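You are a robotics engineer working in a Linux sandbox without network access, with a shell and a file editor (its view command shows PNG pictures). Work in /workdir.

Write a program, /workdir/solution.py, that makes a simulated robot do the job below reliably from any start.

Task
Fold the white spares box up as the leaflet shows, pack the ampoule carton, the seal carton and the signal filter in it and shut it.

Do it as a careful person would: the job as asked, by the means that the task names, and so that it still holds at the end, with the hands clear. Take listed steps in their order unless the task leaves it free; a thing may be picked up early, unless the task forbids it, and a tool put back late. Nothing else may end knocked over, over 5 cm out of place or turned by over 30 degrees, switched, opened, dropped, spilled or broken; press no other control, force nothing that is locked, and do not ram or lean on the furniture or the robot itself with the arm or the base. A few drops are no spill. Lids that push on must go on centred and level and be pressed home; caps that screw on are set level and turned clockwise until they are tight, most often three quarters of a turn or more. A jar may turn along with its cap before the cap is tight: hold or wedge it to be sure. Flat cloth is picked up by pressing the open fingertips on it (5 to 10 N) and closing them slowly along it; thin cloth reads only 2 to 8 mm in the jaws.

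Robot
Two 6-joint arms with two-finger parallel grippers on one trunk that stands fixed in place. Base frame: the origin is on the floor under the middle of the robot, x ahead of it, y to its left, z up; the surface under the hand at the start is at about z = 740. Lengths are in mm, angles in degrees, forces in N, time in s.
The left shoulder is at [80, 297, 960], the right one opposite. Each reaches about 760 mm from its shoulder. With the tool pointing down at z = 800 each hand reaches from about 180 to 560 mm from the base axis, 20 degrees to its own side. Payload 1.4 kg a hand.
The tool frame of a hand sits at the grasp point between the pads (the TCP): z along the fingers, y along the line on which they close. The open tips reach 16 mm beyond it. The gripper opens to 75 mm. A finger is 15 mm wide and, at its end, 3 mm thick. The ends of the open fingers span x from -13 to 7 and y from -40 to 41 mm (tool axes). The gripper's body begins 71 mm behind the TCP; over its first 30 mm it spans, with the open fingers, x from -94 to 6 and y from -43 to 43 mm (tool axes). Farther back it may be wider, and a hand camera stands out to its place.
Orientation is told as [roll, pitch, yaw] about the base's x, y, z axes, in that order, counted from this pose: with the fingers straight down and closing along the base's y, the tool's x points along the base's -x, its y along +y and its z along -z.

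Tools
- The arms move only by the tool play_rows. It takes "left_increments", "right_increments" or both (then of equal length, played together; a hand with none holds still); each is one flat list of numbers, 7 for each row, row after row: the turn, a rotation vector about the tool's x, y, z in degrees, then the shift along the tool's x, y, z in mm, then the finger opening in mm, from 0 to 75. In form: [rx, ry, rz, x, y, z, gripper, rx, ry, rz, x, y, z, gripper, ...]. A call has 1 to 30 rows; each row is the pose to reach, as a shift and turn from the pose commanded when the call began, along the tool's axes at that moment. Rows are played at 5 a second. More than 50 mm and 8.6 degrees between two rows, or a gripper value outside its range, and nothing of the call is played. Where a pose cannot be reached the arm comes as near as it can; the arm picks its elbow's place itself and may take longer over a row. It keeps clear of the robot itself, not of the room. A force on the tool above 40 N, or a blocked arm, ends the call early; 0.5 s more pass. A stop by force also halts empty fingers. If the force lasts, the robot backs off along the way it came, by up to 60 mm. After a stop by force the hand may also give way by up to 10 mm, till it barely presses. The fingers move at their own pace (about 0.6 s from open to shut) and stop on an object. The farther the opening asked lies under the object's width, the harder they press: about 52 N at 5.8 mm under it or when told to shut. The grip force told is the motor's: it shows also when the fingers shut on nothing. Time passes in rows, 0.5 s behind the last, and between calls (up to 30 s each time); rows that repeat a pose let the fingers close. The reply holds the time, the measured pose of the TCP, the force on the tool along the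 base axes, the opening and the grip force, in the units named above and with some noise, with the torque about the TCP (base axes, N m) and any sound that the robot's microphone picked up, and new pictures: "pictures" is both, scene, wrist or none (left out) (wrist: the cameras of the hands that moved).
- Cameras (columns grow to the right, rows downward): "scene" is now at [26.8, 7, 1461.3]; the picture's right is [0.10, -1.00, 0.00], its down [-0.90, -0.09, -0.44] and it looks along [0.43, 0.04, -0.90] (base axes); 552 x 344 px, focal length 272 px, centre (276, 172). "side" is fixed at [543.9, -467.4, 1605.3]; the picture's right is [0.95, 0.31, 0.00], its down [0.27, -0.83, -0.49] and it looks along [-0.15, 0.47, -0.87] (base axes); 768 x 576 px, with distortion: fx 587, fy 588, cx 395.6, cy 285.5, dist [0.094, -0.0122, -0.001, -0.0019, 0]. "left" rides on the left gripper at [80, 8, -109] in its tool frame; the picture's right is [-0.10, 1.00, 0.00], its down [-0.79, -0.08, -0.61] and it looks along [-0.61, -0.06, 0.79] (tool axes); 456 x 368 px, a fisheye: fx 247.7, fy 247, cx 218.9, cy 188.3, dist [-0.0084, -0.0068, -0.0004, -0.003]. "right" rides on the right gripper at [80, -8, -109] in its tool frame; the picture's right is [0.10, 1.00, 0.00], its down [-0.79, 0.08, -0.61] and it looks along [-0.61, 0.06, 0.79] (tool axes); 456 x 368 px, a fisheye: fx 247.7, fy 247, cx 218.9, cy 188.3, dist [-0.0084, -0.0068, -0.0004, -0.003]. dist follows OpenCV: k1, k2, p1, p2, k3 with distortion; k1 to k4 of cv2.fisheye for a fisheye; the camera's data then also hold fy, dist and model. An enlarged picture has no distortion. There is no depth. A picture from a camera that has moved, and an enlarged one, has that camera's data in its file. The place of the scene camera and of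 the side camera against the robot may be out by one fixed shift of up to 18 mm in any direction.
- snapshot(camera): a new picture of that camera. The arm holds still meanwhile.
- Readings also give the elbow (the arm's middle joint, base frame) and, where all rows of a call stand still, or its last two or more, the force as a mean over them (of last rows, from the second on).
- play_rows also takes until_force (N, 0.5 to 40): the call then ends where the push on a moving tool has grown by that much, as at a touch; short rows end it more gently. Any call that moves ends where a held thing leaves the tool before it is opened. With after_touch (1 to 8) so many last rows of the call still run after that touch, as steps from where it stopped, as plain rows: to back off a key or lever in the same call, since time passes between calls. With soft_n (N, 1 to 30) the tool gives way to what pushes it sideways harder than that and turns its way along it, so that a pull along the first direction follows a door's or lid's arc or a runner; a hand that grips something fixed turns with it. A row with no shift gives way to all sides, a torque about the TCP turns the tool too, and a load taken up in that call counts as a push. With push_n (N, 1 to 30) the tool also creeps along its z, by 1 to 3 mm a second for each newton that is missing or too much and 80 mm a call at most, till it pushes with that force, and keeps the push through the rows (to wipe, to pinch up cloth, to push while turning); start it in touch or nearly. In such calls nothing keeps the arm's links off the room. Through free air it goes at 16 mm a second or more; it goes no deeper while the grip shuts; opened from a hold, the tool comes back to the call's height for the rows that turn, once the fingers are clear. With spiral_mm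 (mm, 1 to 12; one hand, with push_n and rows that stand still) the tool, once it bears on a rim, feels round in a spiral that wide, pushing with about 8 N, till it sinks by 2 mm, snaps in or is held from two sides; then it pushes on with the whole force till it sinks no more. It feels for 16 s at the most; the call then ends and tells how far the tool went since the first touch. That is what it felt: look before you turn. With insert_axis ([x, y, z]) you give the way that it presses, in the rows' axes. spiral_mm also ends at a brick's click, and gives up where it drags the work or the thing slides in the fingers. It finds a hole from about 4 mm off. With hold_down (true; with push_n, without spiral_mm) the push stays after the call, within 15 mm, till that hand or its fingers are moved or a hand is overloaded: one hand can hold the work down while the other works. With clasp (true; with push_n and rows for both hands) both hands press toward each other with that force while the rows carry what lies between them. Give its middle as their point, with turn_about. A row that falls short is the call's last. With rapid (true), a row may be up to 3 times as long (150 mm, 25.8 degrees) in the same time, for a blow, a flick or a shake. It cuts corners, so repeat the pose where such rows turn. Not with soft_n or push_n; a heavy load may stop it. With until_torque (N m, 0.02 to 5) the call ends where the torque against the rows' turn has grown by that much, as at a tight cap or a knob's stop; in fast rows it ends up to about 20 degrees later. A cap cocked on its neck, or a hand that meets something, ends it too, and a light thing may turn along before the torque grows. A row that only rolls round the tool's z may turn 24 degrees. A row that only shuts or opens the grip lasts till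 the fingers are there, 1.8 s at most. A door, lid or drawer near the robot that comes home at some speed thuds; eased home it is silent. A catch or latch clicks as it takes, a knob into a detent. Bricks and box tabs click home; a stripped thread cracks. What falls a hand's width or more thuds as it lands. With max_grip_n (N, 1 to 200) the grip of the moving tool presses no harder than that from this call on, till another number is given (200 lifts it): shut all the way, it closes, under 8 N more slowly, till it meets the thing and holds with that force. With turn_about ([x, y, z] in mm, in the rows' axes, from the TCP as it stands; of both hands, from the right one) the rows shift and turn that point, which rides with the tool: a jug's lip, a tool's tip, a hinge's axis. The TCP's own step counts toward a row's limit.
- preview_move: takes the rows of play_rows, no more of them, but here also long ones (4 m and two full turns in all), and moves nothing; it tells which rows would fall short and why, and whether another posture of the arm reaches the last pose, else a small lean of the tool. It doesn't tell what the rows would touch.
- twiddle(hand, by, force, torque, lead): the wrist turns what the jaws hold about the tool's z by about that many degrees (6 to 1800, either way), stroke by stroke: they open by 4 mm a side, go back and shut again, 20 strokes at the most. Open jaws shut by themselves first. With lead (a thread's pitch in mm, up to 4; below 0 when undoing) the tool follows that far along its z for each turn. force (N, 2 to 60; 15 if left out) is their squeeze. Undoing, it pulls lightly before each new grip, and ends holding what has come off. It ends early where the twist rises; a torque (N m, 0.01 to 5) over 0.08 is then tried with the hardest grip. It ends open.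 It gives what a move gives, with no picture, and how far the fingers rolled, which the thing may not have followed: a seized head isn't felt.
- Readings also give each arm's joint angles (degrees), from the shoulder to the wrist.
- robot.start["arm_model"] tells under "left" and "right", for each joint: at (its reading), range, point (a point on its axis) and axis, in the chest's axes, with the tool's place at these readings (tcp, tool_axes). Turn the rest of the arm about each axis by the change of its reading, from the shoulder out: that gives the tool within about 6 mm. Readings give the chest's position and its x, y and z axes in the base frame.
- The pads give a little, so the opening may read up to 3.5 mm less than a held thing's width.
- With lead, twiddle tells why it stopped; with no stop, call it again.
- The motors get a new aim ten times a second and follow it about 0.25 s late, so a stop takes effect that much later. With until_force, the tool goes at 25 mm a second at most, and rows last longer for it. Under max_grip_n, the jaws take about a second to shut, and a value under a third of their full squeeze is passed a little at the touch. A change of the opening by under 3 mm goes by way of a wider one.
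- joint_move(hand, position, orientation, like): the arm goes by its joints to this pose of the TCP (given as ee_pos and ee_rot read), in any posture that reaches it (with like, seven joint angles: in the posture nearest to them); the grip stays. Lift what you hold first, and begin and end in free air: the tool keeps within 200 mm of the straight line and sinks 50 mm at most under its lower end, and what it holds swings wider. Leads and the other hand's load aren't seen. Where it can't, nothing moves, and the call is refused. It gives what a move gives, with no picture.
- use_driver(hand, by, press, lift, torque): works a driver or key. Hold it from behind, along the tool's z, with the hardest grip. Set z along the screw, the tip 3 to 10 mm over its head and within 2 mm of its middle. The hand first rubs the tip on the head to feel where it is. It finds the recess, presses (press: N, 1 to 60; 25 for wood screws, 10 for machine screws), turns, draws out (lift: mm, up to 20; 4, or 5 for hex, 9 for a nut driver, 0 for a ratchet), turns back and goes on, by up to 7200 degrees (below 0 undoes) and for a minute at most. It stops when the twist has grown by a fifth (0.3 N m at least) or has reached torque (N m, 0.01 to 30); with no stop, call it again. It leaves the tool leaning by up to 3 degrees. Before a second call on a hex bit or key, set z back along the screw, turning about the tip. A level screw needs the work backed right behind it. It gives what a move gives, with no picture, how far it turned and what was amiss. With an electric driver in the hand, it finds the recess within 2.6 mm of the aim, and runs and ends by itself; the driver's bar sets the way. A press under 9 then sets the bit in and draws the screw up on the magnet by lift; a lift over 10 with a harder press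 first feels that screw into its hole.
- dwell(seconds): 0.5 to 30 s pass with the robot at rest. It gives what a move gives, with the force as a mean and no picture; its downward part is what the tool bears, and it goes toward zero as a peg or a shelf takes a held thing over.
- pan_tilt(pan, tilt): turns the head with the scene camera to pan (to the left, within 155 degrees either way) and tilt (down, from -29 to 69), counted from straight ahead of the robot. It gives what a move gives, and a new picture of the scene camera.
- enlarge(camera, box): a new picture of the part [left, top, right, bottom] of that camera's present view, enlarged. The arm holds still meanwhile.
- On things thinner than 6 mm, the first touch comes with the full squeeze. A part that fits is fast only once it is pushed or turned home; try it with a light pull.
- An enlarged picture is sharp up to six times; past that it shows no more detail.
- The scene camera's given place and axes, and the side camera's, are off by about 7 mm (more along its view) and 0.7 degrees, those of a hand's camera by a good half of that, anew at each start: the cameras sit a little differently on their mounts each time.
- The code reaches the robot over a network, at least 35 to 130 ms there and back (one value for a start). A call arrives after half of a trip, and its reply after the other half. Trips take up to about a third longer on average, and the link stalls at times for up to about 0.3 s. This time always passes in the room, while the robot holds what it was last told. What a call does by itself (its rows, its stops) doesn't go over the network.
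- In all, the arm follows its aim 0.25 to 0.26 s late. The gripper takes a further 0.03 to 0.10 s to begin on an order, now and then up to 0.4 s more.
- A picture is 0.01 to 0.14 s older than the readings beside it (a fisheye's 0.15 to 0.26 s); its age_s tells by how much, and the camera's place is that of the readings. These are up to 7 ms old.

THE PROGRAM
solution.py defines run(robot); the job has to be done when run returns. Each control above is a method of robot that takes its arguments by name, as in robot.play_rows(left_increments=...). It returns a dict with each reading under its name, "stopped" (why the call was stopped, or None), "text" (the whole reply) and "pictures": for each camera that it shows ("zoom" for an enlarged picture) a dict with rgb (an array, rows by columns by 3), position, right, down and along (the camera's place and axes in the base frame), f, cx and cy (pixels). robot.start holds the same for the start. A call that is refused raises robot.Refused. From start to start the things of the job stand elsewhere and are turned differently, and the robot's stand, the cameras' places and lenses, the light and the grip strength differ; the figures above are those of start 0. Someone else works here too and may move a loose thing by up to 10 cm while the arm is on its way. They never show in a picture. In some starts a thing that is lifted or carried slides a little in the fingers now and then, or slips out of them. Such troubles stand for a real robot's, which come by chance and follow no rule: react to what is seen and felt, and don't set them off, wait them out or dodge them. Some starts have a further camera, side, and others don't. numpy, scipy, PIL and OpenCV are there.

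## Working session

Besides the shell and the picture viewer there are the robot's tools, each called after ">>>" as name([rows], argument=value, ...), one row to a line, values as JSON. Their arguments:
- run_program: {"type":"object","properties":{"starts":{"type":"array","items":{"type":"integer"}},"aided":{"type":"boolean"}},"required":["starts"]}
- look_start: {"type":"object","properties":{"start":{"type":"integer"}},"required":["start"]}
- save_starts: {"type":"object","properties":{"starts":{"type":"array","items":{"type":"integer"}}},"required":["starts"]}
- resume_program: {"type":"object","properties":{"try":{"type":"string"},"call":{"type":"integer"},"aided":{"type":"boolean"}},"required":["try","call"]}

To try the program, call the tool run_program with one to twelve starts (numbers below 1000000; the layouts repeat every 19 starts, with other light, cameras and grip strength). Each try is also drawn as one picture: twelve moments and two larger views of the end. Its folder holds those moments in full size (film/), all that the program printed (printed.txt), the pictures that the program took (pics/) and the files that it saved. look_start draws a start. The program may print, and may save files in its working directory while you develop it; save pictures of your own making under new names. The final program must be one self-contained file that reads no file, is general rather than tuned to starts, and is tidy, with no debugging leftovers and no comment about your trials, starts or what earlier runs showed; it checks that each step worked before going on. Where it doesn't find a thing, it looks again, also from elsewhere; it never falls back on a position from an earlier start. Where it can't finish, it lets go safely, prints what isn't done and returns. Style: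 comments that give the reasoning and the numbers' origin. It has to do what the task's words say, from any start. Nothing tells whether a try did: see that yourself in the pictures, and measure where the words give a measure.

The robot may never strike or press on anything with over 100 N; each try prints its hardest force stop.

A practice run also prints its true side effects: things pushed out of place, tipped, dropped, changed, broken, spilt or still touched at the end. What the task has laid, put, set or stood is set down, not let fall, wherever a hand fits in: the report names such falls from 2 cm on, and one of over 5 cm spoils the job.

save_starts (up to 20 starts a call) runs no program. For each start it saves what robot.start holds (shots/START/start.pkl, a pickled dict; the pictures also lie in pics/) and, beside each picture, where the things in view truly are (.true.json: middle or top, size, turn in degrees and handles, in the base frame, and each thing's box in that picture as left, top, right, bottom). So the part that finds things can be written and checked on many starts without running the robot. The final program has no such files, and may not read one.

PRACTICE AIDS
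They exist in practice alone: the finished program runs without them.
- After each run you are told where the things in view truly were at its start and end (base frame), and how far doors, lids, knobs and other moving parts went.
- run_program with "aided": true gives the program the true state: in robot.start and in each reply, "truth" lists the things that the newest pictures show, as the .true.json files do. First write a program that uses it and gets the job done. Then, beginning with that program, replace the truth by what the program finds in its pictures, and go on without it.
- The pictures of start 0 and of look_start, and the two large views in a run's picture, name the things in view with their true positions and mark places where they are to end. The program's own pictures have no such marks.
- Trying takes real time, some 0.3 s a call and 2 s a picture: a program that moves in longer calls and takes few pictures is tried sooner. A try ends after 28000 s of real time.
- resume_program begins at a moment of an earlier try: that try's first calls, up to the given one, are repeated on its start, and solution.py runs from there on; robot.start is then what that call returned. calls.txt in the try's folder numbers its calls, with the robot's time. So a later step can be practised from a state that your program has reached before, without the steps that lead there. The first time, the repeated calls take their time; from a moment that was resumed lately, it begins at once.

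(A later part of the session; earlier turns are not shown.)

```bash
cd /workdir; cat src/move.py src/dev.py
```

```text
# ---------------------------------------------------------------- moving the box and the items about
HOME = (365.0, -70.0)       # of the base, with the lid to the left: here both hands reach both ends of the blank
SIDES = ['side-', 'side+']


class Mover(Sight):
    def withdraw(self, arm, back=8):
        """After a stop: open, draw back along the fingers, stand the hand upright and lift it."""
        arm.trim = np.zeros(3)
        drawn = Pose(arm.p - back * arm.R[:, 2], arm.R, min(75, arm.gap + 40))
        upright = Pose(drawn.p + 20 * UP, tool_axes(-UP, arm.R[:, 0]), drawn.gap)
        self.rig.go(arm, Pose(arm.p, arm.R, drawn.gap), drawn, upright, max_grip_n=200)
        self.rig.travel(arm, arm.goal.raised(50), 0)

    def stand_clear(self):
        """From wherever the hands are: let go and park them. One may be in the other's way, so each has two tries."""
        for arm in self.rig.arms * 2:
            if arm.p[2] < TABLE + 140 or not arm.in_step:
                with suppress(Trouble):
                    self.withdraw(arm, np.interp(-arm.R[2, 2], [cos(45), cos(20)], [130, 8]))
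        self.park()

    def attempt(self, action, done, loose={}, tries=4):
        """Repeat an action till it has worked. After trouble the hands stand clear and the box is found anew."""
        reason = 'it did not come out right'
        for _ in range(tries):
            if done():
                return
            try:
                action()
            except Trouble as trouble:
                reason = str(trouble)
                log('TROUBLE', reason, T())  # DEV
                self.stand_clear()
                self.search(loose)
        if not done():
            raise Trouble(reason)

    def press(self, arm, pose):
        """Set the fingertips down and then take up the pose's push."""
        self.fly(arm, pose.raised(15))
        self.rig.must(arm, pose.raised(0), pose, speed=60)

    def release(self, arm):
        self.rig.must(arm, arm.goal.raised(3), arm.goal.raised(90))

    def slide(self, arm, start, end):
        """Press on a thing and draw it along: the pads grip it better (0.55) than the table does (0.35)."""
        self.press(arm, start)
        drag = 0.35 * abs(start.push[2]) * unit(end.p - start.p)
        self.rig.must(arm, start.but(push=start.push + drag), end.but(push=end.push + drag), end, speed=60)
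        self.release(arm)

    def roomiest(self, poses, options, least=-np.inf, enough=30):
        """Of the options, the first whose poses have enough room, or else the one with most, and that room."""
        choice = None
        for option in options:
            room = enough
            for arm, pose in poses(*option):
                room = min(room, self.room(arm, pose))
                if room <= least:
                    break
            else:
                least, choice = room, option
                if room >= enough:
                    break
        return choice, least

    # -- the box
    def fits(self, box):
        """By how much (mm) the box would be on the table and clear of the leaflet and the loose items."""
        edges = box.edges()[::2]
        corners = [self.around.on_table(p) + 10 for p in box.footing()]
        return min(self.around.off_leaflet(edges), *corners, *[apart(edges, item.outline()) for item in self.items.values() if not self.packed(item)])

    def arrange(self, poses, options=((),), at_home=False):
        """Bring the box to where the hands have room for poses(box, *option), and return that option."""
        for _ in range(4):
            option, room = self.roomiest(partial(poses, self.box), options)
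            fine = room > 0 and self.fits(self.box) > -5
            # Only a box with a side to hold it by can be turned.
            turnable, flip = any(self.box.angle[side] > 70 for side in SIDES), self.box.flip
            origin = Box(HOME[0], flip * HOME[1], 90 - 90 * flip, self.box.angle) if turnable else self.box
            if fine and (not at_home or self.box.distance(origin) < 45):
                return option
            moves = grid((90, 10), (90, 15), (15 * turnable, 7.5))
            costs = 0.08 * np.linalg.norm(moves * [1, 1, 4], axis=1)        # in mm of room; a degree is worth 4 mm
            score, target = -np.inf, None
            for cost, move in sorted(zip(costs, map(tuple, moves))):
                if score + cost >= 15:
                    break
                box = origin.moved(*move)
                room = min(15, self.fits(box))
                if room > score + cost:
                    room = min(room, self.roomiest(partial(poses, box), options, score + cost, 15)[1])
                    if room > score + cost + 1e-6:
                        score, target = room - cost, box
            log('arrange', option and [getattr(o, 'name', o) for o in option], 'fine', fine, 'fits %.0f' % self.fits(self.box), 'target', target.o[:2], target.yaw, 'score %.0f' % score)  # DEV
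            if self.box.distance(target) < (30 if fine else 8):
                return option
            self.move_box(target)
        raise Trouble('the box could not be brought within reach')

    def move_box(self, target):
        """Draw the box to another place: by a side if one stands, else by pressing on the base."""
        def by_side(box, side, v, turned):
            return Pose(box(101.5 * np.sign(PANELS[side][1][0]), v, 38), tool_axes(-UP, turned * box.R[:, 1]), 45)

        def by_base(box, u):
            return touching(box(u, 40, CARD), DOWN, 75, push=-12 * UP)

        rig, ends = self.rig, (self.box, target)
        sides = [side for side in SIDES if self.box.angle[side] > 70]
        way, room = self.roomiest(lambda arm, *how: [(arm, by_side(box, *how).raised(up)) for box in ends for up in (0, 50)],
                                  list(product(rig.arms, sides, (20, -20), (-1, 1))))
        if room < -3:
            way, room = self.roomiest(lambda arm, u: [(arm, by_base(box, u)) for box in ends], list(product(rig.arms, (0, -40, 40))))
        arm, *how = way
        log('move_box', arm.name, how, 'room %.0f' % room)  # DEV
        self.watch(rig.other(arm), max(ends, key=lambda box: -arm.side * box.o[1])(0, 20, 0))
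        if len(how) == 1:
            self.slide(arm, *[by_base(box, *how).but(p=by_base(self.box, *how).p + box.o - self.box.o) for box in ends])
            target = self.box.moved(*(target.o - self.box.o)[:2], 0)
        else:
            self.fly(arm, by_side(self.box, *how).raised(50))
            self.look(arm)
            start, end = by_side(self.box, *how), by_side(target, *how)
            rig.must(arm, start, start.but(gap=0))
            rig.must(arm, end.but(gap=0).raised(2), end.but(gap=0), speed=80, spin=20)
            rig.must(arm, end, end, end.raised(70))
        self.box = target
        self.look(arm)

    # -- the items
    def packed(self, item):
        """Whether an item lies flat between the box's walls (with 5 mm for the camera's error)."""
        u, v, _ = self.box.local(item.outline()).T
        return self.box.angle['front'] > 70 and abs(u).max() < 104 and -79 < v.min() and v.max() < 83

    def others(self, name):
        return [item.outline() for item in self.items.values() if item.name != name]

    @staticmethod
    def grip_of(item, turned, gap=75):
        """The hand over an item's middle, closing on its long sides, the tips 4 mm above what it lies on."""
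        return Pose(item.p + 10 * UP, tool_axes(-UP, turned * np.array([cos(item.yaw), sin(item.yaw), 0])), gap)

    def draw_near(self, item):
        """An item that upright fingers have no room at is drawn to a better place by a leaning fingertip on its top."""
        def on_top(arm, tilt, p):
            out = unit((item.p - arm.points[0]) * [1, 1, 0])
            return touching(p + ITEM_HEIGHT / 2 * UP, tool_axes(sin(tilt) * out - cos(tilt) * UP, -out), 0, push=-7 * UP)

        (arm, tilt), room = self.roomiest(lambda arm, tilt: [(arm, on_top(arm, tilt, item.p).raised(up)) for up in (0, 40)],
                                          [(arm, tilt) for tilt in (*range(10, 50, 5), 0, -10, -20) for arm in self.rig.arms], enough=10)
        log('draw_near', item.name, arm.name, tilt, 'room %.0f' % room)  # DEV
        self.park(self.rig.other(arm))
        self.fly(arm, on_top(arm, tilt, item.p).but(gap=75).raised(40))
        item = self.spot(arm, item.name) or item

        def merit(p):
            there = replace(item, p=p)
            swept = np.r_[item.outline(), there.outline()]
            clear = [apart(swept, thing) for thing in self.others(item.name) + [self.box.edges()]]
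            reach = self.roomiest(lambda turned: [(arm, self.grip_of(there, turned).raised(60))], [(1,), (-1,)])[1]
            return (min(*clear, self.around.off_leaflet(there.outline()), 15) + min(reach, self.around.on_table(p) - 50, self.room(arm, on_top(arm, tilt, p)), 30)
                    - 0.03 * np.linalg.norm(p - item.p))

        goal = max((item.p + [dx - 40, dy, 0] for dx, dy in grid((160, 20), (160, 20))), key=merit)
        self.slide(arm, on_top(arm, tilt, item.p), on_top(arm, tilt, goal))
        self.items[item.name] = replace(item, p=goal)

    def transfer(self, name, places):
        """Take an item up and set it down at the first of these places that the hand has room for."""
        rig, item, width = self.rig, self.items[name], ITEMS[name][1]

        def at(thing):
            return lambda arm, turned: [(arm, self.grip_of(thing, turned).raised(up)) for up in (0, 60)]

        for _ in range(3):      # till the hand is over it: it may have been moved
            grips = [way for way in product(rig.arms, (1, -1)) if self.roomiest(at(item), [way])[1] > 0]
            options = [(*way, place, turned) for place in places for way in grips for turned in (1, -1)]
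            way, room = self.roomiest(lambda arm, first, place, second: at(item)(arm, first) + at(place)(arm, second), options, enough=6)
            if room < 0:
                return self.draw_near(item)
            arm, first, place, second = way
            self.park(rig.other(arm))
            self.fly(arm, self.grip_of(item, first).raised(60))
            before, item = item, self.spot(arm, name)
            if item is None:
                raise Trouble('the %s is not where it was' % name)
            item.yaw = before.yaw + (item.yaw - before.yaw + 90) % 180 - 90
            if np.linalg.norm(item.p - before.p) < 20 and abs(item.yaw - before.yaw) < 20:
                break
        grip = self.grip_of(item, first, min(75, width + 22))
        rig.must(arm, grip.raised(25), grip.raised(12), speed=80)
        rig.settle(arm)
        rig.must(arm, grip, grip, speed=50)
        rig.must(arm, grip.but(gap=0), grip.but(gap=0), max_grip_n=30)
        hand(self, 'grip ' + name, arm)  # DEV
        if not ITEM_HEIGHT - 5 < arm.gap < width + 5:
            raise Trouble('the %s was missed' % name)
        # It is carried no higher than it must be, lest it slip. The soft arm is told 2 mm too low, so that it touches down.
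        held, down = arm.gap, self.grip_of(place, second, 0).raised(-2)
        height = self.top_between(grip.p, down.p, but=name) + 35
        try:
            rig.travel(arm, down.raised(12), height)
        except Trouble:     # it must not be let go up here
            place, down = item, grip.but(gap=0).raised(-2)
            rig.travel(arm, down.raised(12), height)
        if arm.gap < held - 8:
            raise Trouble('the %s slipped out' % name)
        rig.settle(arm)
        rig.must(arm, down, down, speed=40)
        hand(self, 'down ' + name, arm)  # DEV
        self.items[name] = place
        opened = down.but(gap=held + 10)
        rig.must(arm, opened, opened, opened.raised(60), opened.raised(65).but(gap=75), opened.raised(65).but(gap=75), max_grip_n=200)
        if self.spot(arm, name) is None:
            raise Trouble('the %s is not where it was put' % name)

    def bring(self, name, places, done):
        """Move an item till done(item) holds. After trouble, a slip above all, it is looked for anew."""
        for _ in range(8):
            if done(self.items[name]):
                return
            try:
                self.transfer(name, places())
            except Trouble as trouble:
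                log('TROUBLE', trouble, T())  # DEV
                self.stand_clear()
                self.search({})
                self.locate(name)
        if not done(self.items[name]):
            raise Trouble('the %s could not be moved' % name)

    def clear_table(self):
        """Lay the items aside that the blank or a hand would sweep over: from 255 mm before the base to 370 behind it."""
        def aside(item):
            v = self.box.flip * item.outline()[:, 1] - HOME[1]
            return v.max() < -255 or v.min() > 370

        def places(name):
            item = self.items[name]
            spots = [Item(name, np.array([x, np.sign(item.p[1] - self.box.o[1]) * y, item.p[2]]), yaw)
                     for x in range(280, 481, 25) for y in range(375, 526, 30) for yaw in (0, 90)]
            spots = [spot for spot in spots if aside(replace(spot, p=spot.p * [1, 0.96, 1])) and self.around.on_table(spot.p) > 60
                     and min(apart(spot.outline(20), thing) for thing in self.others(name) + [self.box.edges()]) > 20]
            return sorted(spots, key=lambda spot: np.linalg.norm(spot.p - item.p) + np.linalg.norm(spot.p[:2] - [350, spot.p[1]]))

        for name in ITEMS:
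            self.locate(name)
        for name in sorted(ITEMS, key=lambda name: self.items[name].p[0]):      # a far one is drawn through the near ones' places
            self.bring(name, partial(places, name), aside)


# ---------------------------------------------------------------- DEV
import pickle, base64
np.set_printoptions(precision=1, suppress=True, linewidth=220)
def log(*a):
    with open('log.txt', 'a') as f: print(*a, file=f)
LONG = {'side-':'left side','side+':'right side','front ear-':'left front ear','front ear+':'right front ear','back ear-':'left back ear','back ear+':'right back ear','front':'front wall','top':'wall top','inner':'inner wall','back':'back wall','lid':'lid','wing-':'left lid wing','wing+':'right lid wing','flap':'lid flap'}
SHORT = {k: k.replace('front ear','fe').replace('back ear','be').replace('side','s').replace('wing','w').replace('front','fw').replace('inner','iw').replace('back','bw').replace('flap','fl') for k in LONG}
class Count:
    misses = []; last = {}; clock = 0; truth = {}; pics = 0
    def __init__(s, robot, n=0): s._r = robot; s.n = n
    def __getattr__(s, k):
        f = getattr(s._r, k)
        if k in ('start', 'Refused'): return f
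        def call(**kw):
            s.n += 1; r = f(**kw); Count.clock = r.get('clock', Count.clock)
            Count.truth = {t['name'].replace('white spares box ', ''): t for t in r.get('truth') or []} or Count.truth
            for l in r['text'].split('\n'):
                if l and not l.startswith(('clock', 'left_', 'right_', 'chest', 'head', 'stops so far', 'left joints', 'right joints', 'taken', 'waited')) and 'of its own' not in l: log('    >', k, l[:200])
            return r
        return call
def T(names=None):
    t = Count.truth; b = t.get('white spares box')
    return ' '.join('%s=%.0f' % (SHORT[k], t[v]['now']) for k, v in LONG.items() if v in t and (k in names if names else abs(t[v]['now']) >= 1)) + (' | %d %d %d y%d t%d' % (*b['centre'], b['yaw'], b['tilt']) if b else '')
def state(job, tag, arm, astride, name):
    log(name, tag, 't%.0f' % Count.clock, np.array(astride.measured(arm)), 'N %.0f Fe %.0f' % (arm.force[2], arm.force @ astride.inward), 'g', arm.gap, arm.grip, 'lag %.0f' % np.linalg.norm(arm.sent[0] - arm.told[0]), T([name]).split(' y')[0][:-4])
def hand(job, tag, arm, at=TIP):
    log(tag, arm.name[0], 't%.0f' % Count.clock, job.box.local(arm.point(at)), 'F', arm.force @ job.box.R, 'g', arm.gap, arm.grip, T())
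def draw(view, box, S=2):
    im = view.rgb[..., ::-1].copy(); im[view.hidden > 0] = im[view.hidden > 0] // 2 + np.uint8([40, 0, 0])
    im = cv2.resize(im, None, fx=S, fy=S, interpolation=cv2.INTER_CUBIC)
    _, _, px, n, _ = visible_edges(view, box)
    if len(px):
        ok = steps(view, px, n, 1)[1].max(1) > STEP
        for p, o in zip(px, ok): cv2.circle(im, tuple(np.round(((p + .5) * S - .5) * 16).astype(int).tolist()), 16, (0, 200, 0) if o else (0, 0, 255), -1, cv2.LINE_AA, 4)
    return im
def noted(item):
    t = Count.truth.get(item.name); log('  item', item.name, item.p[:2], item.yaw, 't%.0f' % Count.clock, t and ('TRUE', t['centre'], t['yaw'], t['tilt']))
def seen(b, views, error):
    Count.pics += 1
    ims = [draw(v, b) for v in views]; ims = [cv2.resize(i, (i.shape[1] * 600 // i.shape[0], 600), interpolation=cv2.INTER_AREA) for i in ims]
    cv2.imwrite('fit%03d.jpg' % Count.pics, np.hstack(ims))
    if KEEP:
      with open('views.pkl', 'ab') as f: pickle.dump((Count.pics, [{k: x for k, x in v.__dict__.items() if k != 'level'} for v in views], b.__dict__, Count.truth), f)
    log('  look%d' % Count.pics, *['%d/%d' % support(v, b, reach=1) for v in views], b.o - [0, 0, TABLE], 'y%.1f' % b.yaw, ' '.join('%s=%.0f' % (SHORT[k], a) + ('?' if error[k] > 2 else '') for k, a in b.angle.items() if abs(a) >= 1), '  TRUE', T())
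def zoom(job, P, w=110, cam='scene'):
    c = job.rig.robot.snapshot(camera=cam)['pictures'][cam]; v = View(c); (u, r), w = v.project(np.array(P, float)), 2 * w * c['f'] / np.linalg.norm(P - v.p)
    job.rig.robot.enlarge(camera=cam, box=[int(u - w), int(r - w * .62), int(u + w), int(r + w * .62)]); job.rig.call('dwell', seconds=.5)
def plain(o):
    if isinstance(o, (list, tuple)): return type(o)(plain(x) for x in o)
    if isinstance(o, dict): return {k: plain(x) for k, x in o.items()}
    if type(o).__name__ in globals() and isinstance(globals()[type(o).__name__], type) and hasattr(o, '__dict__'):
        return {'__c': type(o).__name__, **{k: plain(x) for k, x in o.__dict__.items() if k != 'robot' and not isinstance(x, Count)}}
    return o
def unplain(o):
    if isinstance(o, (list, tuple)): return type(o)(unplain(x) for x in o)
    if isinstance(o, dict):
        d = {k: unplain(x) for k, x in o.items() if k != '__c'}
        if '__c' not in o: return d
        x = object.__new__(globals()[o['__c']]); x.__dict__.update(d); return x
    return o
def mark(job, name):
    with open('mark_%s.pkl' % name, 'wb') as f: pickle.dump(dict(n=job.rig.robot.n, t=Count.clock, job=plain(job)), f)
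    log('MARK', name, job.rig.robot.n, Count.clock)
STAGES = 'prepare raise_sides turn_ears_in roll_front crease_lid raise_back pack shut'.split()
def run(robot):
    import traceback
    robot = Count(robot); skip = None
    if RESUME:
        skip, d = min([(r[0], pickle.loads(base64.b64decode(r[1]))) for r in RESUME], key=lambda r: abs(r[1]['t'] - robot.start['clock']))
        robot.n = d['n']; job = unplain(d['job']); job.rig.robot = robot
        if abs(robot.start['clock'] - d.get('t', robot.start['clock'])) > 1.5:
            for a in job.rig.arms: a.read(robot.start); a.sent, a.in_step, a.goal = a.told, False, Pose(a.p, a.R, a.gap)
    else: job = Job(robot)
    try:
        for f in STAGES:
            if skip and f != skip: continue
            if not skip: mark(job, f)
            skip = None
            getattr(job, f)()
            if f in LAST.split(','): break
        mark(job, 'end')
    except Exception as e:
        log(traceback.format_exc()[-900:]); print('FAILED', f, repr(e)[:100])
    with suppress(Trouble): job.stand_clear()
    if job.box: job.scene_view(job.box(0, 0, 30), 420)
    log('END', 't%.0f' % Count.clock, T())
    if QUIET:
        job.rig.call('pan_tilt', pan=150, tilt=-29)
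        for a in job.rig.arms: job.rig.travel(a, Pose(np.array([120, a.side * 640., 1000]), tool_axes([0, a.side, -.1], UP), 75), 0)
```

```bash
cd /workdir; cat src/box.py src/see.py; cat mk; cat l4; cat sm
```

```text
# ---------------------------------------------------------------- the box
# The blank in its own frame: u across, v from the front wall to the lid, w up from the card's middle plane.
# The outline was measured on rectified pictures of the flat blank.
TABLE, CARD = 740.0, 3.0


def both_halves(half):
    return half + [(-u, v) for u, v in half[::-1]]


def mirrored(points, su):
    return [(su * u, v) for u, v in points]


# name: (parent, a point of the crease, the way from the crease into the panel, outline)
PANELS = {
    'base': (None, (0, 0), (0, 1), both_halves([(101.5, -81.5), (101.5, -78), (101.5, 78), (101.5, 81.5)])),
    'front': ('base', (0, -81.5), (0, -1), both_halves([(101.5, -81.5), (103, -87), (103, -129.5), (99.5, -129.5)])),
    'top': ('front', (0, -129.5), (0, -1), both_halves([(99.5, -129.5), (99.5, -136.5)])),
    'inner': ('top', (0, -136.5), (0, -1), both_halves([(99.5, -136.5), (96, -180.2), (72.5, -180.2), (71, -183.2),
                                                         (39, -183.2), (37.5, -180.2)])),
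    'back': ('base', (0, 81.5), (0, 1), both_halves([(101.5, 81.5), (101.5, 129.5), (97.2, 129.5)])),
    'lid': ('back', (0, 129.5), (0, 1), both_halves([(97.2, 129.5), (97.2, 135.3), (97.2, 275.6), (97.2, 282.7), (92, 282.7)])),
    'flap': ('lid', (0, 282.7), (0, 1), both_halves([(92, 282.7), (80, 322.3)])),
}
for su, tag in ((-1, '-'), (1, '+')):
    PANELS['side' + tag] = ('base', (su * 101.5, 0), (su, 0), mirrored(
        [(101.5, -78), (104.5, -78), (148, -78), (149.5, -78), (149.5, 78), (148, 78), (104.5, 78), (101.5, 78)], su))
    PANELS['front ear' + tag] = ('side' + tag, (su * 126, -78), (0, -1), mirrored(
        [(104.5, -78), (104.5, -136.4), (137.5, -136.4), (148, -116), (148, -78)], su))
    PANELS['back ear' + tag] = ('side' + tag, (su * 126, 78), (0, 1), mirrored(
        [(104.5, 78), (104.5, 132.7), (137.5, 132.7), (148, 113), (148, 78)], su))
    PANELS['wing' + tag] = ('lid', (su * 97.2, 205), (su, 0), mirrored(
        [(97.2, 135.3), (104.5, 136.7), (113, 142.2), (121, 150.7), (129, 162.9), (137.2, 179), (137.2, 260), (97.2, 275.6)], su))
SLOTS = [mirrored([(36.2, -76.7), (73.8, -76.7), (73.8, -71.9), (36.2, -71.9)], su) for su in (-1, 1)]
NAMES = list(PANELS)


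def inside(outline, uv):
    """Which of the points lie within the outline (crossing number)."""
    a = np.array(outline, float)
    b = np.roll(a, -1, 0)
    u, v = uv[:, :1], uv[:, 1:2]
    with np.errstate(divide='ignore', invalid='ignore'):
        crossing = ((a[:, 1] > v) != (b[:, 1] > v)) & (u < a[:, 0] + (v - a[:, 1]) * (b[:, 0] - a[:, 0]) / (b[:, 1] - a[:, 1]))
    return crossing.sum(1) % 2 == 1


def edge_samples(step=4.0):
    """Points along all edges: panel, place, outward normal, and the panel beyond it (-1 at a cut edge)."""
    rows = []
    for i, (parent, _, _, outline) in enumerate(PANELS.values()):
        for loop, sign in [(outline, 1)] + [(slot, -1) for slot in SLOTS if parent is None]:
            a = np.array(loop, float)
            b = np.roll(a, -1, 0)
            sign *= np.sign(np.sum(a[:, 0] * b[:, 1] - a[:, 1] * b[:, 0]))
            for p, q in zip(a, b):
                n = int(np.linalg.norm(q - p) / step)
                if n == 0:
                    continue
                out = sign * unit([q[1] - p[1], p[0] - q[0]])
                beyond = [j for j, other in enumerate(PANELS.values())
                          if j != i and inside(other[3], ((p + q) / 2 + 0.2 * out)[None])[0]]
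                if not beyond or NAMES[beyond[0]] == parent:        # a crease is listed once, with its child panel
                    rows += [(i, *(p + (q - p) * (k + 0.5) / n), 0, *out, 0, beyond[0] if beyond else -1) for k in range(n)]
    rows = np.array(rows)
    return rows[:, 0].astype(int), rows[:, 1:4], rows[:, 4:7], rows[:, 7].astype(int)


EDGE_PANEL, EDGE_POINT, EDGE_OUT, EDGE_BEYOND = edge_samples()
# CARRIES[i, j]: panel i moves when crease j is folded.
CARRIES = np.eye(len(NAMES), dtype=bool)
for i, name in enumerate(NAMES[1:], 1):
    CARRIES[i] |= CARRIES[NAMES.index(PANELS[name][0])]


def moving_with(names):
    """Which panels move when one of these creases is folded."""
    return CARRIES[:, [NAMES.index(name) for name in names]].any(1)


class Box:
    """Where the box is and how far each crease is folded. Called with (u, v, height), it gives that point."""

    def __init__(self, x, y, yaw, angles=None):
        self.o = np.array([x, y, TABLE], float)
        self.R = rv([0, 0, yaw])
        self.angle = dict(angles or dict.fromkeys(NAMES, 0.0))

    def __call__(self, u, v, h):
        return self.o + self.R @ np.array([u, v, h], float)

    @property
    def yaw(self):
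        return np.degrees(np.arctan2(self.R[1, 0], self.R[0, 0]))

    @property
    def flip(self):
        """1 where u points away from the robot and the lid is on its left, -1 the other way round."""
        return 1 if self.R[0, 0] > 0 else -1

    def moved(self, dx, dy, turn):
        return Box(self.o[0] + dx, self.o[1] + dy, self.yaw + turn, self.angle)

    def local(self, p):
        return (p - self.o) @ self.R

    def copy(self, **angles):
        other = Box(0, 0, 0, {**self.angle, **angles})
        other.o, other.R = self.o.copy(), self.R.copy()
        return other

    def frames(self):
        """For each panel the turn and shift that take the flat blank to the room, and its crease's point and axis."""
        out = []
        for name, (parent, at, way, _) in PANELS.items():
            at, axis = np.array([*at, 0.0]), np.array([way[1], -way[0], 0.0])
            R, t = (self.R, self(0, 0, CARD / 2)) if parent is None else out[NAMES.index(parent)][:2]
            fold = rv(axis * self.angle[name])
            out.append((R @ fold, t + R @ (at - fold @ at), t + R @ at, R @ axis))
        return [np.array(column) for column in zip(*out)]

    def footing(self):
        """The corners of the part that hands press on, and that needs the table under it."""
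        return np.array([self(u, v, 0) for u in (-100, 100) for v in (-130, 200)])

    def distance(self, other):
        """How far the box would have to move to lie like another."""
        return np.linalg.norm(self.footing() - other.footing(), axis=1).max()

    def edges(self):
        """Points along all edges and creases."""
        R, t, _, _ = self.frames()
        return np.einsum('nij,nj->ni', R[EDGE_PANEL], EDGE_POINT) + t[EDGE_PANEL]

    def point(self, name, u, v, w=0.0):
        R, t, _, _ = self.frames()
        return R[NAMES.index(name)] @ [u, v, w] + t[NAMES.index(name)]


# ---------------------------------------------------------------- cameras and the fit of the box to a picture
class View:
    """A picture with its camera. The pose may be replaced by a better one."""

    def __init__(self, picture, doubt=(0, 0)):
        self.doubt = doubt                                                # how far the pose may be out: mm, degrees
        self.rgb = np.asarray(picture['rgb'])
        self.p = np.array(picture['position'], float)
        self.R = Rot.from_matrix(np.column_stack([picture[k] for k in ('right', 'down', 'along')])).as_matrix()
        self.f = np.array([picture['f'], picture.get('fy', picture['f'])], float)
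        self.c = np.array([picture['cx'], picture['cy']]) - 0.5          # to indices of pixel centres
        self.fisheye = picture['dist'] if picture.get('model') == 'fisheye' else None
        # White card against brown table and brown flutes shows best in blue; the logarithm takes the light's level out.
        blue = self.rgb[..., 2].astype(np.float32)
        self.level = np.log(blue + 0.1 * np.percentile(blue, 90) + 1).astype(np.float32)
        self.hidden = np.zeros(blue.shape, np.uint8)
        if self.fisheye is not None:                                      # the lens is black beyond 56 degrees
            rows, columns = np.indices(blue.shape)
            self.hidden[np.hypot(columns - self.c[0], rows - self.c[1]) > 0.96 * self.f[0]] = 1

    def project(self, P):
        d = (P - self.p) @ self.R
        if self.fisheye is None:
            return self.c + self.f * d[..., :2] / np.maximum(d[..., 2:], 1e-3)
        r = np.linalg.norm(d[..., :2], axis=-1, keepdims=True) + 1e-9
        t = np.minimum(np.arctan2(r, d[..., 2:]), 1.3)
        return self.c + self.f * d[..., :2] / r * t * (1 + sum(k * t ** (2 * i + 2) for i, k in enumerate(self.fisheye)))

    def ray(self, pixel):
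        xy = (np.asarray(pixel, float) - self.c) / self.f
        if self.fisheye is not None:
            r = t = np.linalg.norm(xy, axis=-1, keepdims=True) + 1e-9
            for _ in range(6):
                t = r / (1 + sum(k * t ** (2 * i + 2) for i, k in enumerate(self.fisheye)))
            xy = xy / r * np.tan(np.minimum(t, 1.4))
        d = np.concatenate([xy, np.ones_like(xy[..., :1])], -1) @ self.R.T
        return d / np.linalg.norm(d, axis=-1, keepdims=True)

    def on_level(self, pixel, z):
        d = self.ray(pixel)
        return self.p + d * (z - self.p[2]) / np.minimum(d[..., 2:], -1e-3)

    def shows(self, pixel, margin=3):
        h, w = self.hidden.shape
        x, y = np.round(pixel).astype(int).T
        within = (x >= margin) & (x < w - margin) & (y >= margin) & (y < h - margin)
        return within & (self.hidden[y.clip(0, h - 1), x.clip(0, w - 1)] == 0)

    def hide(self, points, margin=0):
        """Mark what the convex hull of these points covers."""
        points = points[(points - self.p) @ self.R[:, 2] > 5]
        if len(points) > 2:
            hull = cv2.convexHull(self.project(points).clip(-3000, 3000).astype(np.int32))
            cv2.fillConvexPoly(self.hidden, hull, 1)
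            cv2.polylines(self.hidden, [hull], True, 1, 2 * margin + 1)


def sample(image, pixel):
    pixel = np.asarray(pixel, np.float32)
    flat = pixel.reshape(pixel.shape[0], -1, 2)
    return cv2.remap(image, flat[..., 0], flat[..., 1], cv2.INTER_LINEAR,
                     borderMode=cv2.BORDER_REPLICATE).reshape(pixel.shape[:-1] + image.shape[2:])


def first_panel(frames, eye, P):
    """How far along each line from the eye through P the first panel lies (1 is at P; inf if there is none)."""
    nearest = np.full(len(P), np.inf)
    for R, t, (parent, _, _, outline) in zip(frames[0], frames[1], PANELS.values()):
        e, d = (eye - t) @ R, (P - eye) @ R
        with np.errstate(divide='ignore', invalid='ignore'):
            for w in (-CARD / 2, CARD / 2):
                s = (w - e[2]) / d[:, 2]
                uv = e[:2] + s[:, None] * d[:, :2]
                hit = (s > 0) & (s < nearest) & (uv >= np.min(outline, 0)).all(1) & (uv <= np.max(outline, 0)).all(1)
                if hit.any():
                    hit[hit] = inside(outline, uv[hit])
                    for slot in SLOTS if parent is None else []:
                        hit[hit] = ~inside(slot, uv[hit])
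                    nearest[hit] = s[hit]
    return nearest


def visible_edges(view, box, only=None):
    """Where the picture should step from white to darker: panel, point, direction of the edge and way to the dark."""
    frames = box.frames()
    pick = np.ones(len(EDGE_PANEL), bool) if only is None else only[EDGE_PANEL]
    panel, beyond = EDGE_PANEL[pick], EDGE_BEYOND[pick]
    R = frames[0][panel]
    P = np.einsum('nij,nj->ni', R, EDGE_POINT[pick]) + frames[1][panel]
    out, normal = np.einsum('nij,nj->ni', R, EDGE_OUT[pick]), R[:, :, 2]
    along = np.cross(normal, out)
    to_eye = view.p - P
    distance = np.linalg.norm(to_eye, axis=1)
    across = np.cross(along, to_eye)
    across /= np.linalg.norm(across, axis=1, keepdims=True)
    across *= np.sign(np.sum(across * out, 1) + 1e-9)[:, None]
    face = normal * np.sign(np.sum(normal * to_eye, 1))[:, None] * CARD / 2
    cut = beyond < 0
    # The brown cut face counts once it is most of a pixel wide.
    flutes = cut & (np.sum(out * to_eye, 1) / distance * CARD * view.f[0] / distance > 0.8)
    # A crease is an outline where both its panels lie to one side of the line of sight.
    into_parent = np.einsum('nij,nj->ni', frames[0][beyond], EDGE_OUT[pick])
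    rim = ~cut & (np.sum(into_parent * across, 1) < -0.1)
    near = np.where(cut[:, None], P + face, P + across * CARD / 2)
    seen = first_panel(frames, view.p, near + 0.3 * across) > 1 - 4 / distance
    clear = np.isinf(first_panel(frames, view.p, near + 1.2 * across))
    use = seen & (flutes | (clear & (cut | rim)))
    # The far border of a cut face shows too where white card lies behind it.
    far = P - face
    behind = first_panel(frames, view.p, far + 1.2 * across)
    use_far = seen & flutes & (behind > 1) & np.isfinite(behind)
    panel, P = np.r_[panel[use], panel[use_far]], np.r_[near[use], far[use_far]]
    along, dark = np.r_[along[use], along[use_far]], np.r_[across[use], -across[use_far]]
    pixel = view.project(P)
    tangent = view.project(P + 0.1 * along) - pixel
    n = np.column_stack([-tangent[:, 1], tangent[:, 0]]) / (np.linalg.norm(tangent, axis=1, keepdims=True) + 1e-12)
    n *= np.sign(np.sum((view.project(P + 0.1 * dark) - pixel) * n, 1))[:, None]
    ok = view.shows(pixel) & ((P - view.p) @ view.R[:, 2] > 20)
    return panel[ok], P[ok], pixel[ok], n[ok], frames


def steps(view, pixel, n, reach):
    """The fall in brightness along each normal, every half pixel from -reach to reach, averaged over 5 pixels of edge."""
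    s = np.arange(-reach - 1, reach + 1.1, 0.5)
    line = pixel[:, None] + s[:, None] * n[:, None]
    tangent = np.column_stack([-n[:, 1], n[:, 0]])[:, None]
    level = sum(sample(view.level, line + k * tangent) for k in (-2, 0, 2)) / 3
    return s[2:-2], level[:, :-4] - level[:, 4:]


STEP = 0.13      # least fall of the log brightness, over 2 pixels, that counts as an edge; grain gives about 0.03


def support(view, box, only=None, reach=1.5):
    """How many of the edge points that should show do show, and how many should."""
    _, _, pixel, n, _ = visible_edges(view, box, only)
    if len(pixel) == 0:
        return 0.0, 0
    return float(np.clip(steps(view, pixel, n, reach)[1].max(1) / STEP - 0.5, 0, 1).sum()), len(pixel)


def edge_rows(view, box, reach):
    """For each edge point found: how far (pixels) the picture's edge lies from it, and how that changes with the
    camera's pose, the box's pose and the creases."""
    panel, P, pixel, n, frames = visible_edges(view, box)
    if len(P) == 0:
        return np.zeros(0), np.zeros((0, 6)), np.zeros((0, 6 + len(NAMES)))
    s, fall = steps(view, pixel, n, reach)
    peak = (fall[:, 1:-1] >= fall[:, :-2]) & (fall[:, 1:-1] > fall[:, 2:]) & (fall[:, 1:-1] > STEP)
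    k = np.argmax(peak * np.minimum(fall[:, 1:-1], 0.5) * np.exp(-0.5 * (s[1:-1] / reach) ** 2), 1) + 1
    a, b, c = (fall[np.arange(len(k)), k + j] for j in (-1, 0, 1))
    offset = np.where(peak.any(1), s[k] + 0.25 * (a - c) / np.minimum(a - 2 * b + c, -1e-6), 0)
    found = peak.any(1) & view.shows(pixel + offset[:, None] * n)
    slope = np.column_stack([np.sum((view.project(P + 0.1 * e) - pixel) * n, 1) / 0.1 for e in np.eye(3)])
    folding = np.einsum('nji,ji->nj', np.cross(P[:, None] - frames[2], slope[:, None]), frames[3]) * CARRIES[panel]
    return (offset[found], -np.c_[slope, np.radians(np.cross(P - view.p, slope))][found],
            np.c_[slope, np.radians(np.cross(P - box.o, slope)), np.radians(folding)][found])


def fit(views, box, place=(0, 0), tilt=(0, 0), folds={}, reaches=(6, 4, 3, 2, 2)):
    """Move the cameras, the box and its creases till the model's edges lie on the pictures'.

    The arguments tell how far each may be out (mm, degrees); 0 holds it. Views and box are changed in place.
    Returns the information matrix of the first camera's pose, and the standard error of each crease.
    """
    sigma = np.r_[np.repeat([view.doubt for view in views], 3), place[0], place[0], tilt[0], tilt[1], tilt[1], place[1],
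                  [folds.get(name, 0) for name in NAMES]]
    free = sigma > 0
    prior = np.diag(sigma[free] ** -2.0)
    moved = np.zeros(len(sigma))
    for reach in reaches:
        offset, of_camera, of_box = zip(*(edge_rows(view, box, reach) for view in views))
        offset, J = np.concatenate(offset), np.c_[block_diag(*of_camera), np.concatenate(of_box)]
        step = np.zeros(len(sigma))
        for scale in (reach, reach / 2, max(reach / 4, 0.5), max(reach / 6, 0.5)):
            # Neighbouring points share their errors, so each counts as one good to only a pixel and a half.
            weight = 1 / (1 + ((offset - J @ step) / scale) ** 2) ** 2 / 1.5 ** 2
            H = J.T @ (J * weight[:, None])
            step[free] = np.linalg.solve(H[np.ix_(free, free)] + prior, (J.T @ (weight * offset))[free] - prior @ moved[free])
        moved += step
        *cameras, whole, turns = np.split(step, 6 * np.arange(1, len(views) + 2))
        for view, change in zip(views, cameras):
            view.p, view.R = view.p + change[:3], rv(change[3:]) @ view.R
        box.o, box.R = box.o + whole[:3], rv(whole[3:]) @ box.R
        for name, turn in zip(NAMES, turns):
            box.angle[name] += turn
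    error = np.zeros(len(sigma))
    error[free] = np.sqrt(np.diag(np.linalg.inv(H[np.ix_(free, free)] + prior)))
    return H[:6, :6], dict(zip(NAMES, error[-len(NAMES):]))


def agreement(view, pixel, n, blur):
    """For each set of edge points, how many of them lie near an edge of the picture that runs their way."""
    smooth = cv2.GaussianBlur(view.level, (0, 0), blur)
    fall = -np.dstack([cv2.Sobel(smooth, cv2.CV_32F, 1, 0), cv2.Sobel(smooth, cv2.CV_32F, 0, 1)]) / 8
    fall *= (view.hidden == 0)[..., None] / np.maximum(np.linalg.norm(fall, axis=2, keepdims=True), 0.08 / blur)
    fall[[0, -1]] = fall[:, [0, -1]] = 0
    return (np.sum(sample(fall, pixel) * n, -1).clip(0) ** 2).sum(1)


def grid(*spans):
    """All combinations of steps from -limit to limit, for each (limit, step)."""
    return np.stack(np.meshgrid(*[step * np.arange(-round(limit / step), round(limit / step) + 1) for limit, step in spans]), -1).reshape(-1, len(spans))


def aim(view, box, spread):
    """Turn the camera, by up to spread degrees, to where the most edges agree: the start for fit."""
    _, P, _, n, _ = visible_edges(view, box)
    turns = view.R @ Rot.from_rotvec(grid((spread, 0.8), (spread, 0.8), (spread, 2)), degrees=True).as_matrix()
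    view.R = turns[agreement(view, view.project(view.p + (P[::2] - view.p) @ turns @ view.R.T), n[::2], 2).argmax()]


def shift(views, box, loose, distance, turn):
    """The box, moved and turned on the table to where the most edges of its known panels agree."""
    step = max(2, distance / 20)
    moves = grid((distance, step), (distance, step), (turn, max(1, turn / 8)))
    turns = Rot.from_rotvec(moves[:, 2:] * UP, degrees=True).as_matrix()
    score = -1e-3 * np.linalg.norm(moves, axis=1)
    for view in views:
        panel, P, _, n, _ = visible_edges(view, box)
        known = np.flatnonzero(~moving_with(loose)[panel])
        known = known[::max(2, len(known) * len(moves) // 2000000)]       # that many take a second
        if len(known):
            moved = box.o + (P[known] - box.o) @ turns.transpose(0, 2, 1) + moves[:, None] * [1, 1, 0]
            score += agreement(view, view.project(moved), n[known], max(1, 0.4 * step * view.f[0] / np.linalg.norm(view.p - box.o)))
    return box.moved(*moves[score.argmax()])
#!/usr/bin/env python3
# usage: mk [file.py...] [RUNNUMBER[/START]:mark[:stage]] [LAST=stage] [QUIET=1] [KEEP=1]
import sys,glob,base64,pickle,os
os.chdir('/workdir')
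fs=[a for a in sys.argv[1:] if a.endswith('.py')]; res=[]; opt=dict(LAST='',QUIET='',KEEP='')
for a in sys.argv[1:]:
    if '=' in a: k,v=a.split('='); opt[k]=v
    elif ':' in a:
        n,m,*stg=a.split(':'); n,_,st=n.partition('/'); d=glob.glob('runs/%03d_start%s'%(int(n),st or '*'))[0]; b=open(d+'/mark_%s.pkl'%m,'rb').read()
        res.append((stg[0] if stg else m,base64.b64encode(b).decode())); print('try',d,'call',pickle.loads(b)['n'])
src=''.join(open(f).read() for f in ['src/%s.py'%n for n in open('src/ORDER').read().split()]+fs)+'RESUME = %r\n'%res+''.join('%s = %r\n'%kv for kv in opt.items())
compile(src,'solution.py','exec'); open('solution.py','w').write(src)
#!/bin/bash
# l4 RUN START from-mark [to-mark] : terse log
cd /workdir; f=runs/$(printf %03d $1)_start$2/log.txt
sed -n "/MARK $3/,/MARK ${4:-NONE}/p" $f | sed -E "s/ [0-9]+\/[0-9]+//g; s/np.float64//g; s/; the commanded.*//; s/ \(the readings.*//; s/play_rows //; s/(fw=(89|9.) top=[78]. iw=(9.|10.)) //g; s/(${X:-NONE})=[-0-9]+\?? //g; s/ 74[12] y/ y/; s/ t0$//; s/\. +/ /g; s/([0-9])\.[0-9]+/\1/g; s/  +/ /g" | cut -c1-${W:-170}
#!/usr/bin/env python3
import sys,glob,re
for d in sorted(glob.glob('/workdir/runs/%03d_start*'%int(sys.argv[1])),key=lambda d:int(d.split('start')[1])):
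    out=[]
    for l in open(d+'/log.txt'):
        w=l.split()
        if not w: continue
        if w[0]=='MARK': out.append('%s@%d#%s'%(w[1][:9],float(w[3]),w[2]))
        elif w[0]=='trouble': out.append('t')
        elif w[0]=='TROUBLE': out.append('['+' '.join(x for x in l.split('|')[0].split()[1:] if '=' not in x and x not in('the','was','is','its','it'))[:34]+']')
        elif w[0]=='END': out.append(l.strip()[:150])
        elif re.match(r'\w*Error',w[0]): out.append(l.strip()[:100])
    print(d.split('start')[1]+':',*out)
```

```bash
cd /workdir; cat src/kin.py src/find.py
```

```text
"""Fold the white spares box, pack it and shut it."""
import re
from contextlib import suppress
from dataclasses import dataclass, field, replace
from functools import partial
from itertools import product

import cv2
import numpy as np
from scipy.linalg import block_diag
from scipy.optimize import least_squares
from scipy.spatial.transform import Rotation as Rot

UP = np.array([0.0, 0.0, 1.0])
DOWN = np.diag([-1.0, 1.0, -1.0])        # the tool's axes with the fingers down and no yaw


class Trouble(Exception):
    """A step did not work."""


def rv(v):
    """The rotation matrix of a rotation vector in degrees."""
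    return Rot.from_rotvec(np.array(v, float), degrees=True).as_matrix()


def to_rv(R):
    return Rot.from_matrix(R).as_rotvec(degrees=True)


def unit(v):
    v = np.asarray(v, float)
    return v / np.linalg.norm(v)


def sin(degrees):
    return np.sin(np.radians(degrees))


def cos(degrees):
    return np.cos(np.radians(degrees))


def cross(a, b):
    """np.cross for rows of three, without its overhead."""
    return a[..., [1, 2, 0]] * b[..., [2, 0, 1]] - a[..., [2, 0, 1]] * b[..., [1, 2, 0]]


def apart(a, b):
    """How far two sets of points lie apart, seen from above; below 0 where their hulls overlap."""
    ways = np.arange(0, 360, 5)
    normals = np.array([cos(ways), sin(ways)])
    return ((b[:, :2] @ normals).min(0) - (a[:, :2] @ normals).max(0)).max()


def tool_axes(z, x):
    """The tool's axes from the way the fingers point and, roughly, the side that the hand camera is on."""
    z = unit(z)
    x = unit(x - z * np.dot(x, z))
    return np.column_stack([x, np.cross(z, x), z])


# ---------------------------------------------------------------- finding things in the scene picture
GRID = 3.0       # mm per cell of the table's map
MAP = np.dstack(np.meshgrid(np.arange(60, 800, GRID), np.arange(-680, 680, GRID), [TABLE], indexing='ij')).reshape(-1, 454, 3)


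def logs(view):
    """The picture as logarithms, which take the light's level out: brightness, blue against red, green against red."""
    r, g, b = np.log(view.rgb.astype(np.float32) + 4).transpose(2, 0, 1)
    return np.dstack([(r + g + b) / 3, b - r, g - r])


def table_map(view):
    """The same laid out on the table, and where it shows."""
    pixel = view.project(MAP + CARD * UP)
    shown = view.shows(pixel.reshape(-1, 2)).reshape(MAP.shape[:2])
    return *sample(cv2.GaussianBlur(logs(view), (0, 0), 0.7), pixel).transpose(2, 0, 1), shown


def stencil(outlines, yaw):
    """Outlines (mm), turned and drawn at the map's scale about the middle of a square."""
    shape = np.zeros((201, 201), np.uint8)
    for outline in outlines:
        cells = np.array(outline) @ rv([0, 0, yaw])[:2, :2].T / GRID + 100
        cv2.fillPoly(shape, [np.round(cells[:, ::-1]).astype(np.int32)], 1)
    return shape


def best_match(image, plus, minus):
    """Where on the map the mean under one stencil most exceeds that under another, and by how much."""
    padded = cv2.copyMakeBorder(image.astype(np.float32), *[100] * 4, cv2.BORDER_CONSTANT, value=0)
    score = cv2.matchTemplate(padded, (plus / plus.sum() - minus / minus.sum()).astype(np.float32), cv2.TM_CCORR)
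    return score.max(), MAP[np.unravel_index(score.argmax(), score.shape)]


def whiteness(view):
    """On the map: 0.5 for white card, -0.5 for the table, 0 where it is hidden."""
    bright, blue, _, shown = table_map(view)
    middle = shown & (abs(MAP[..., 1]) < 450) & (MAP[..., 0] > 230) & (MAP[..., 0] < 520)   # table and blank, little else
    dull, full = np.percentile((bright + blue)[middle], [30, 85])
    return np.where(shown, np.clip((bright + blue - dull) / (full - dull), 0, 1) - 0.5, 0)


def blank_guesses(view):
    """Places of the flat blank, best first: white within its outline and not white just outside."""
    white, guesses = whiteness(view), []
    for yaw in range(0, 360, 3):
        shape = stencil([np.subtract(outline, [0, 70]) for _, _, _, outline in PANELS.values()], yaw)
        score, p = best_match(white, shape, cv2.dilate(shape, np.ones((11, 11), np.uint8)) - shape)
        guesses.append((score, Box(*(p - rv([0, 0, yaw]) @ [0, 70, 0])[:2], yaw)))
    peaks = [g for k, g in enumerate(guesses) if g[0] >= max(guesses[k - 1][0], guesses[(k + 1) % len(guesses)][0])]
    return [box for _, box in sorted(peaks, key=lambda g: -g[0])[:4]]


def find_blank(view):
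    """The flat blank in a scene picture, or None. The camera's pose is corrected by it."""
    p, R = view.p, view.R
    for box in blank_guesses(view):
        view.p, view.R = p, R
        fit([view], box, place=(30, 5), reaches=(6, 5, 4, 3, 2, 2))
        shown, due = support(view, box, reach=0.5)
        if due > 200 and shown > 0.8 * due:
            return box
    view.p, view.R = p, R
    return None


def rectangle(x0, x1, y0, y1):
    return [(x0, y0), (x1, y0), (x1, y1), (x0, y1)]


class Surroundings:
    """The table, as far as it shows, and the leaflet: an A3 card that leans back by 26 degrees."""

    def __init__(self, view, box):
        _, blue, green, shown = table_map(view)
        covered = inside(cv2.convexHull(box.edges()[:, :2].astype(np.float32))[:, 0], MAP[..., :2].reshape(-1, 2)).reshape(shown.shape)
        # The wood is redder than the card in any light; wall, floor and leaflet are not.
        brown = shown & (blue < np.median(blue[covered & shown]) - 0.2) & (green < np.median(green[covered & shown]) - 0.09)
        brown = cv2.morphologyEx(brown.astype(np.uint8), cv2.MORPH_OPEN, np.ones((7, 7), np.uint8)).astype(bool)
        labels = cv2.connectedComponents((brown | covered).astype(np.uint8))[1]
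        # The robot's platform may hide the near edge, but there is table under the blank's middle part.
        self.table = cv2.convexHull(np.r_[MAP[brown & (labels == labels[covered][0])], box.footing()][:, :2].astype(np.float32))
        # The leaflet's foot: no wood beyond it, wood before it and to both sides.
        known = shown & ~cv2.dilate(covered.astype(np.uint8), np.ones((3, 3), np.uint8)).astype(bool)
        bare = (0.5 - brown) * known * (MAP[..., 0] > box.o[0])
        card, wood = [rectangle(0, 40, -210, 210)], [rectangle(-24, -3, -210, 210), rectangle(-24, 40, 222, 260), rectangle(-24, 40, -260, -222)]
        matches = [(*best_match(bare, stencil(card, yaw), stencil(wood, yaw)), yaw) for yaw in range(-30, 31)]
        score, self.foot, yaw = max(matches, key=lambda match: match[0])
        self.R = rv([0, 0, yaw])
        if DEBUG: print(score)  # DEV
        if score < 0.6:
            raise Trouble('the leaflet was not found')

    def on_table(self, p):
        """How far a point lies within the table's edge."""
        return cv2.pointPolygonTest(self.table, (float(p[0]), float(p[1])), True)

    def off_leaflet(self, points):
        """How far the nearest of these points is from the leaflet."""
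        depth, across, height = ((points - self.foot) @ self.R).T
        return np.max([height * sin(26) - depth * cos(26), abs(across) - 210, height - 265], 0).min()


# Length and width, in the order of packing. All three are 20 mm high.
ITEMS = {'ampoule carton': (92, 48), 'seal carton': (62, 42), 'signal filter': (94, 30)}
ITEM_HEIGHT = 20.0


@dataclass
class Item:
    name: str
    p: np.ndarray       # its middle
    yaw: float          # of its length

    def outline(self, more=0.0):
        """Points round its top, with room for the fingers at its long sides if more is given."""
        length, width = ITEMS[self.name]
        around = [(x, y) for x in (-1, -0.5, 0, 0.5, 1) for y in (-1, 0, 1)]
        points = [(x * length / 2, y * (width / 2 + more * (abs(x) < 0.6)), ITEM_HEIGHT / 2) for x, y in around]
        return self.p + np.array(points) @ rv(UP * self.yaw).T


def item_colour(name, bright, blue, green):
    """How much of an item's colour there is; 0 is about half way from the table to it.

    Blue against red is about 0 for white and black, -0.45 for the table, 0.85 for the blue carton and -1.3 for the orange.
    """
    if name == 'ampoule carton':
        return blue - 0.3
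    if name == 'seal carton':
        return np.minimum(-0.8 - blue, 2 * (-0.38 - green))
    return np.minimum(np.percentile(bright, 65) - 0.7 - bright, 0.5 - abs(blue))


def item_guesses(view, name, around):
    """Where the table has most of an item's colour. Its coloured rim is only a pixel wide here, too little for a fit."""
    *colours, shown = table_map(view)
    score = cv2.GaussianBlur(((item_colour(name, *colours) + 0.1).clip(0) * shown).astype(np.float32), (0, 0), 15 / GRID)
    peaks = np.argwhere((score == cv2.dilate(score, np.ones((31, 31), np.uint8))) & (score > 0.01))
    places = [MAP[i, j] for i, j in sorted(peaks, key=lambda ij: -score[ij[0], ij[1]])]
    return [p for p in places if around.on_table(p) > -10 and around.off_leaflet(p[None]) > 0][:3]


def item_shape(view, name, contour, z):
    """The item whose outline is most like this patch of the picture, and by how much (mm) they differ."""
    ways, yaws, rounding = np.arange(0, 180, 5), np.arange(0, 180.0)[:, None], 21
    normals = np.column_stack([cos(ways), sin(ways)])
    length, width = (70, 30) if name == 'signal filter' else ITEMS[name]
    outline = view.on_level(contour, z)
    corner, sight = outline[:, :2].min(0) - 5, outline.mean(0) - view.p
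    if not 30 < np.ptp(outline, axis=0).max() < 150:
        return np.inf, None
    # Rounding the patch off takes away the filter's two sockets, which are dark in some lights and bright in others.
    patch = cv2.fillPoly(np.zeros((160, 160), np.uint8), [np.round(outline[:, :2] - corner).astype(np.int32)], 1)
    patch = cv2.morphologyEx(patch, cv2.MORPH_OPEN, cv2.getStructuringElement(cv2.MORPH_ELLIPSE, (rounding, rounding)))
    if not patch.any():
        return np.inf, None
    # Seen askew, a block looks like its footprint smeared along the line of sight. Compare the widths in all directions.
    reach = (np.argwhere(patch)[:, ::-1] + corner) @ normals.T
    widths = np.ptp(reach, axis=0) - abs(normals @ sight[:2] * ITEM_HEIGHT / sight[2])
    misses = widths - rounding - (length - rounding) * abs(cos(ways - yaws)) - (width - rounding) * abs(sin(ways - yaws))
    best = misses.std(1).argmin()
    middle = np.linalg.lstsq(normals, (reach.max(0) + reach.min(0)) / 2, rcond=None)[0]
    return np.hypot(misses[best].std(), misses[best].mean() / 2), Item(name, np.r_[middle, z], yaws[best, 0])


def find_item(view, name, around):
    """The patch on the table that has an item's colour and outline, or None. Several shades are tried: lights differ."""
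    colour = item_colour(name, *cv2.GaussianBlur(logs(view), (0, 0), 0.8).transpose(2, 0, 1))
    found = []
    for least in (-0.12, 0, 0.12, 0.25):
        mask = cv2.morphologyEx((colour > least).astype(np.uint8), cv2.MORPH_CLOSE, np.ones((3, 3), np.uint8))
        contours = cv2.findContours(mask, cv2.RETR_LIST, cv2.CHAIN_APPROX_NONE)[0]
        found += [item_shape(view, name, c[:, 0], TABLE + ITEM_HEIGHT / 2) for c in contours if len(c) > 40 and view.shows(c[:, 0]).mean() > 0.5]
    found = [(miss, item) for miss, item in found if miss < 5 and around.on_table(item.p) > -60 and around.off_leaflet(item.p[None]) > 0]
    if DEBUG: print('      ', name, [(round(m, 1), *i.p[:2].round()) for m, i in found])  # DEV
    return min(found, key=lambda pair: pair[0])[1] if found else None
DEBUG = False  # DEV
```

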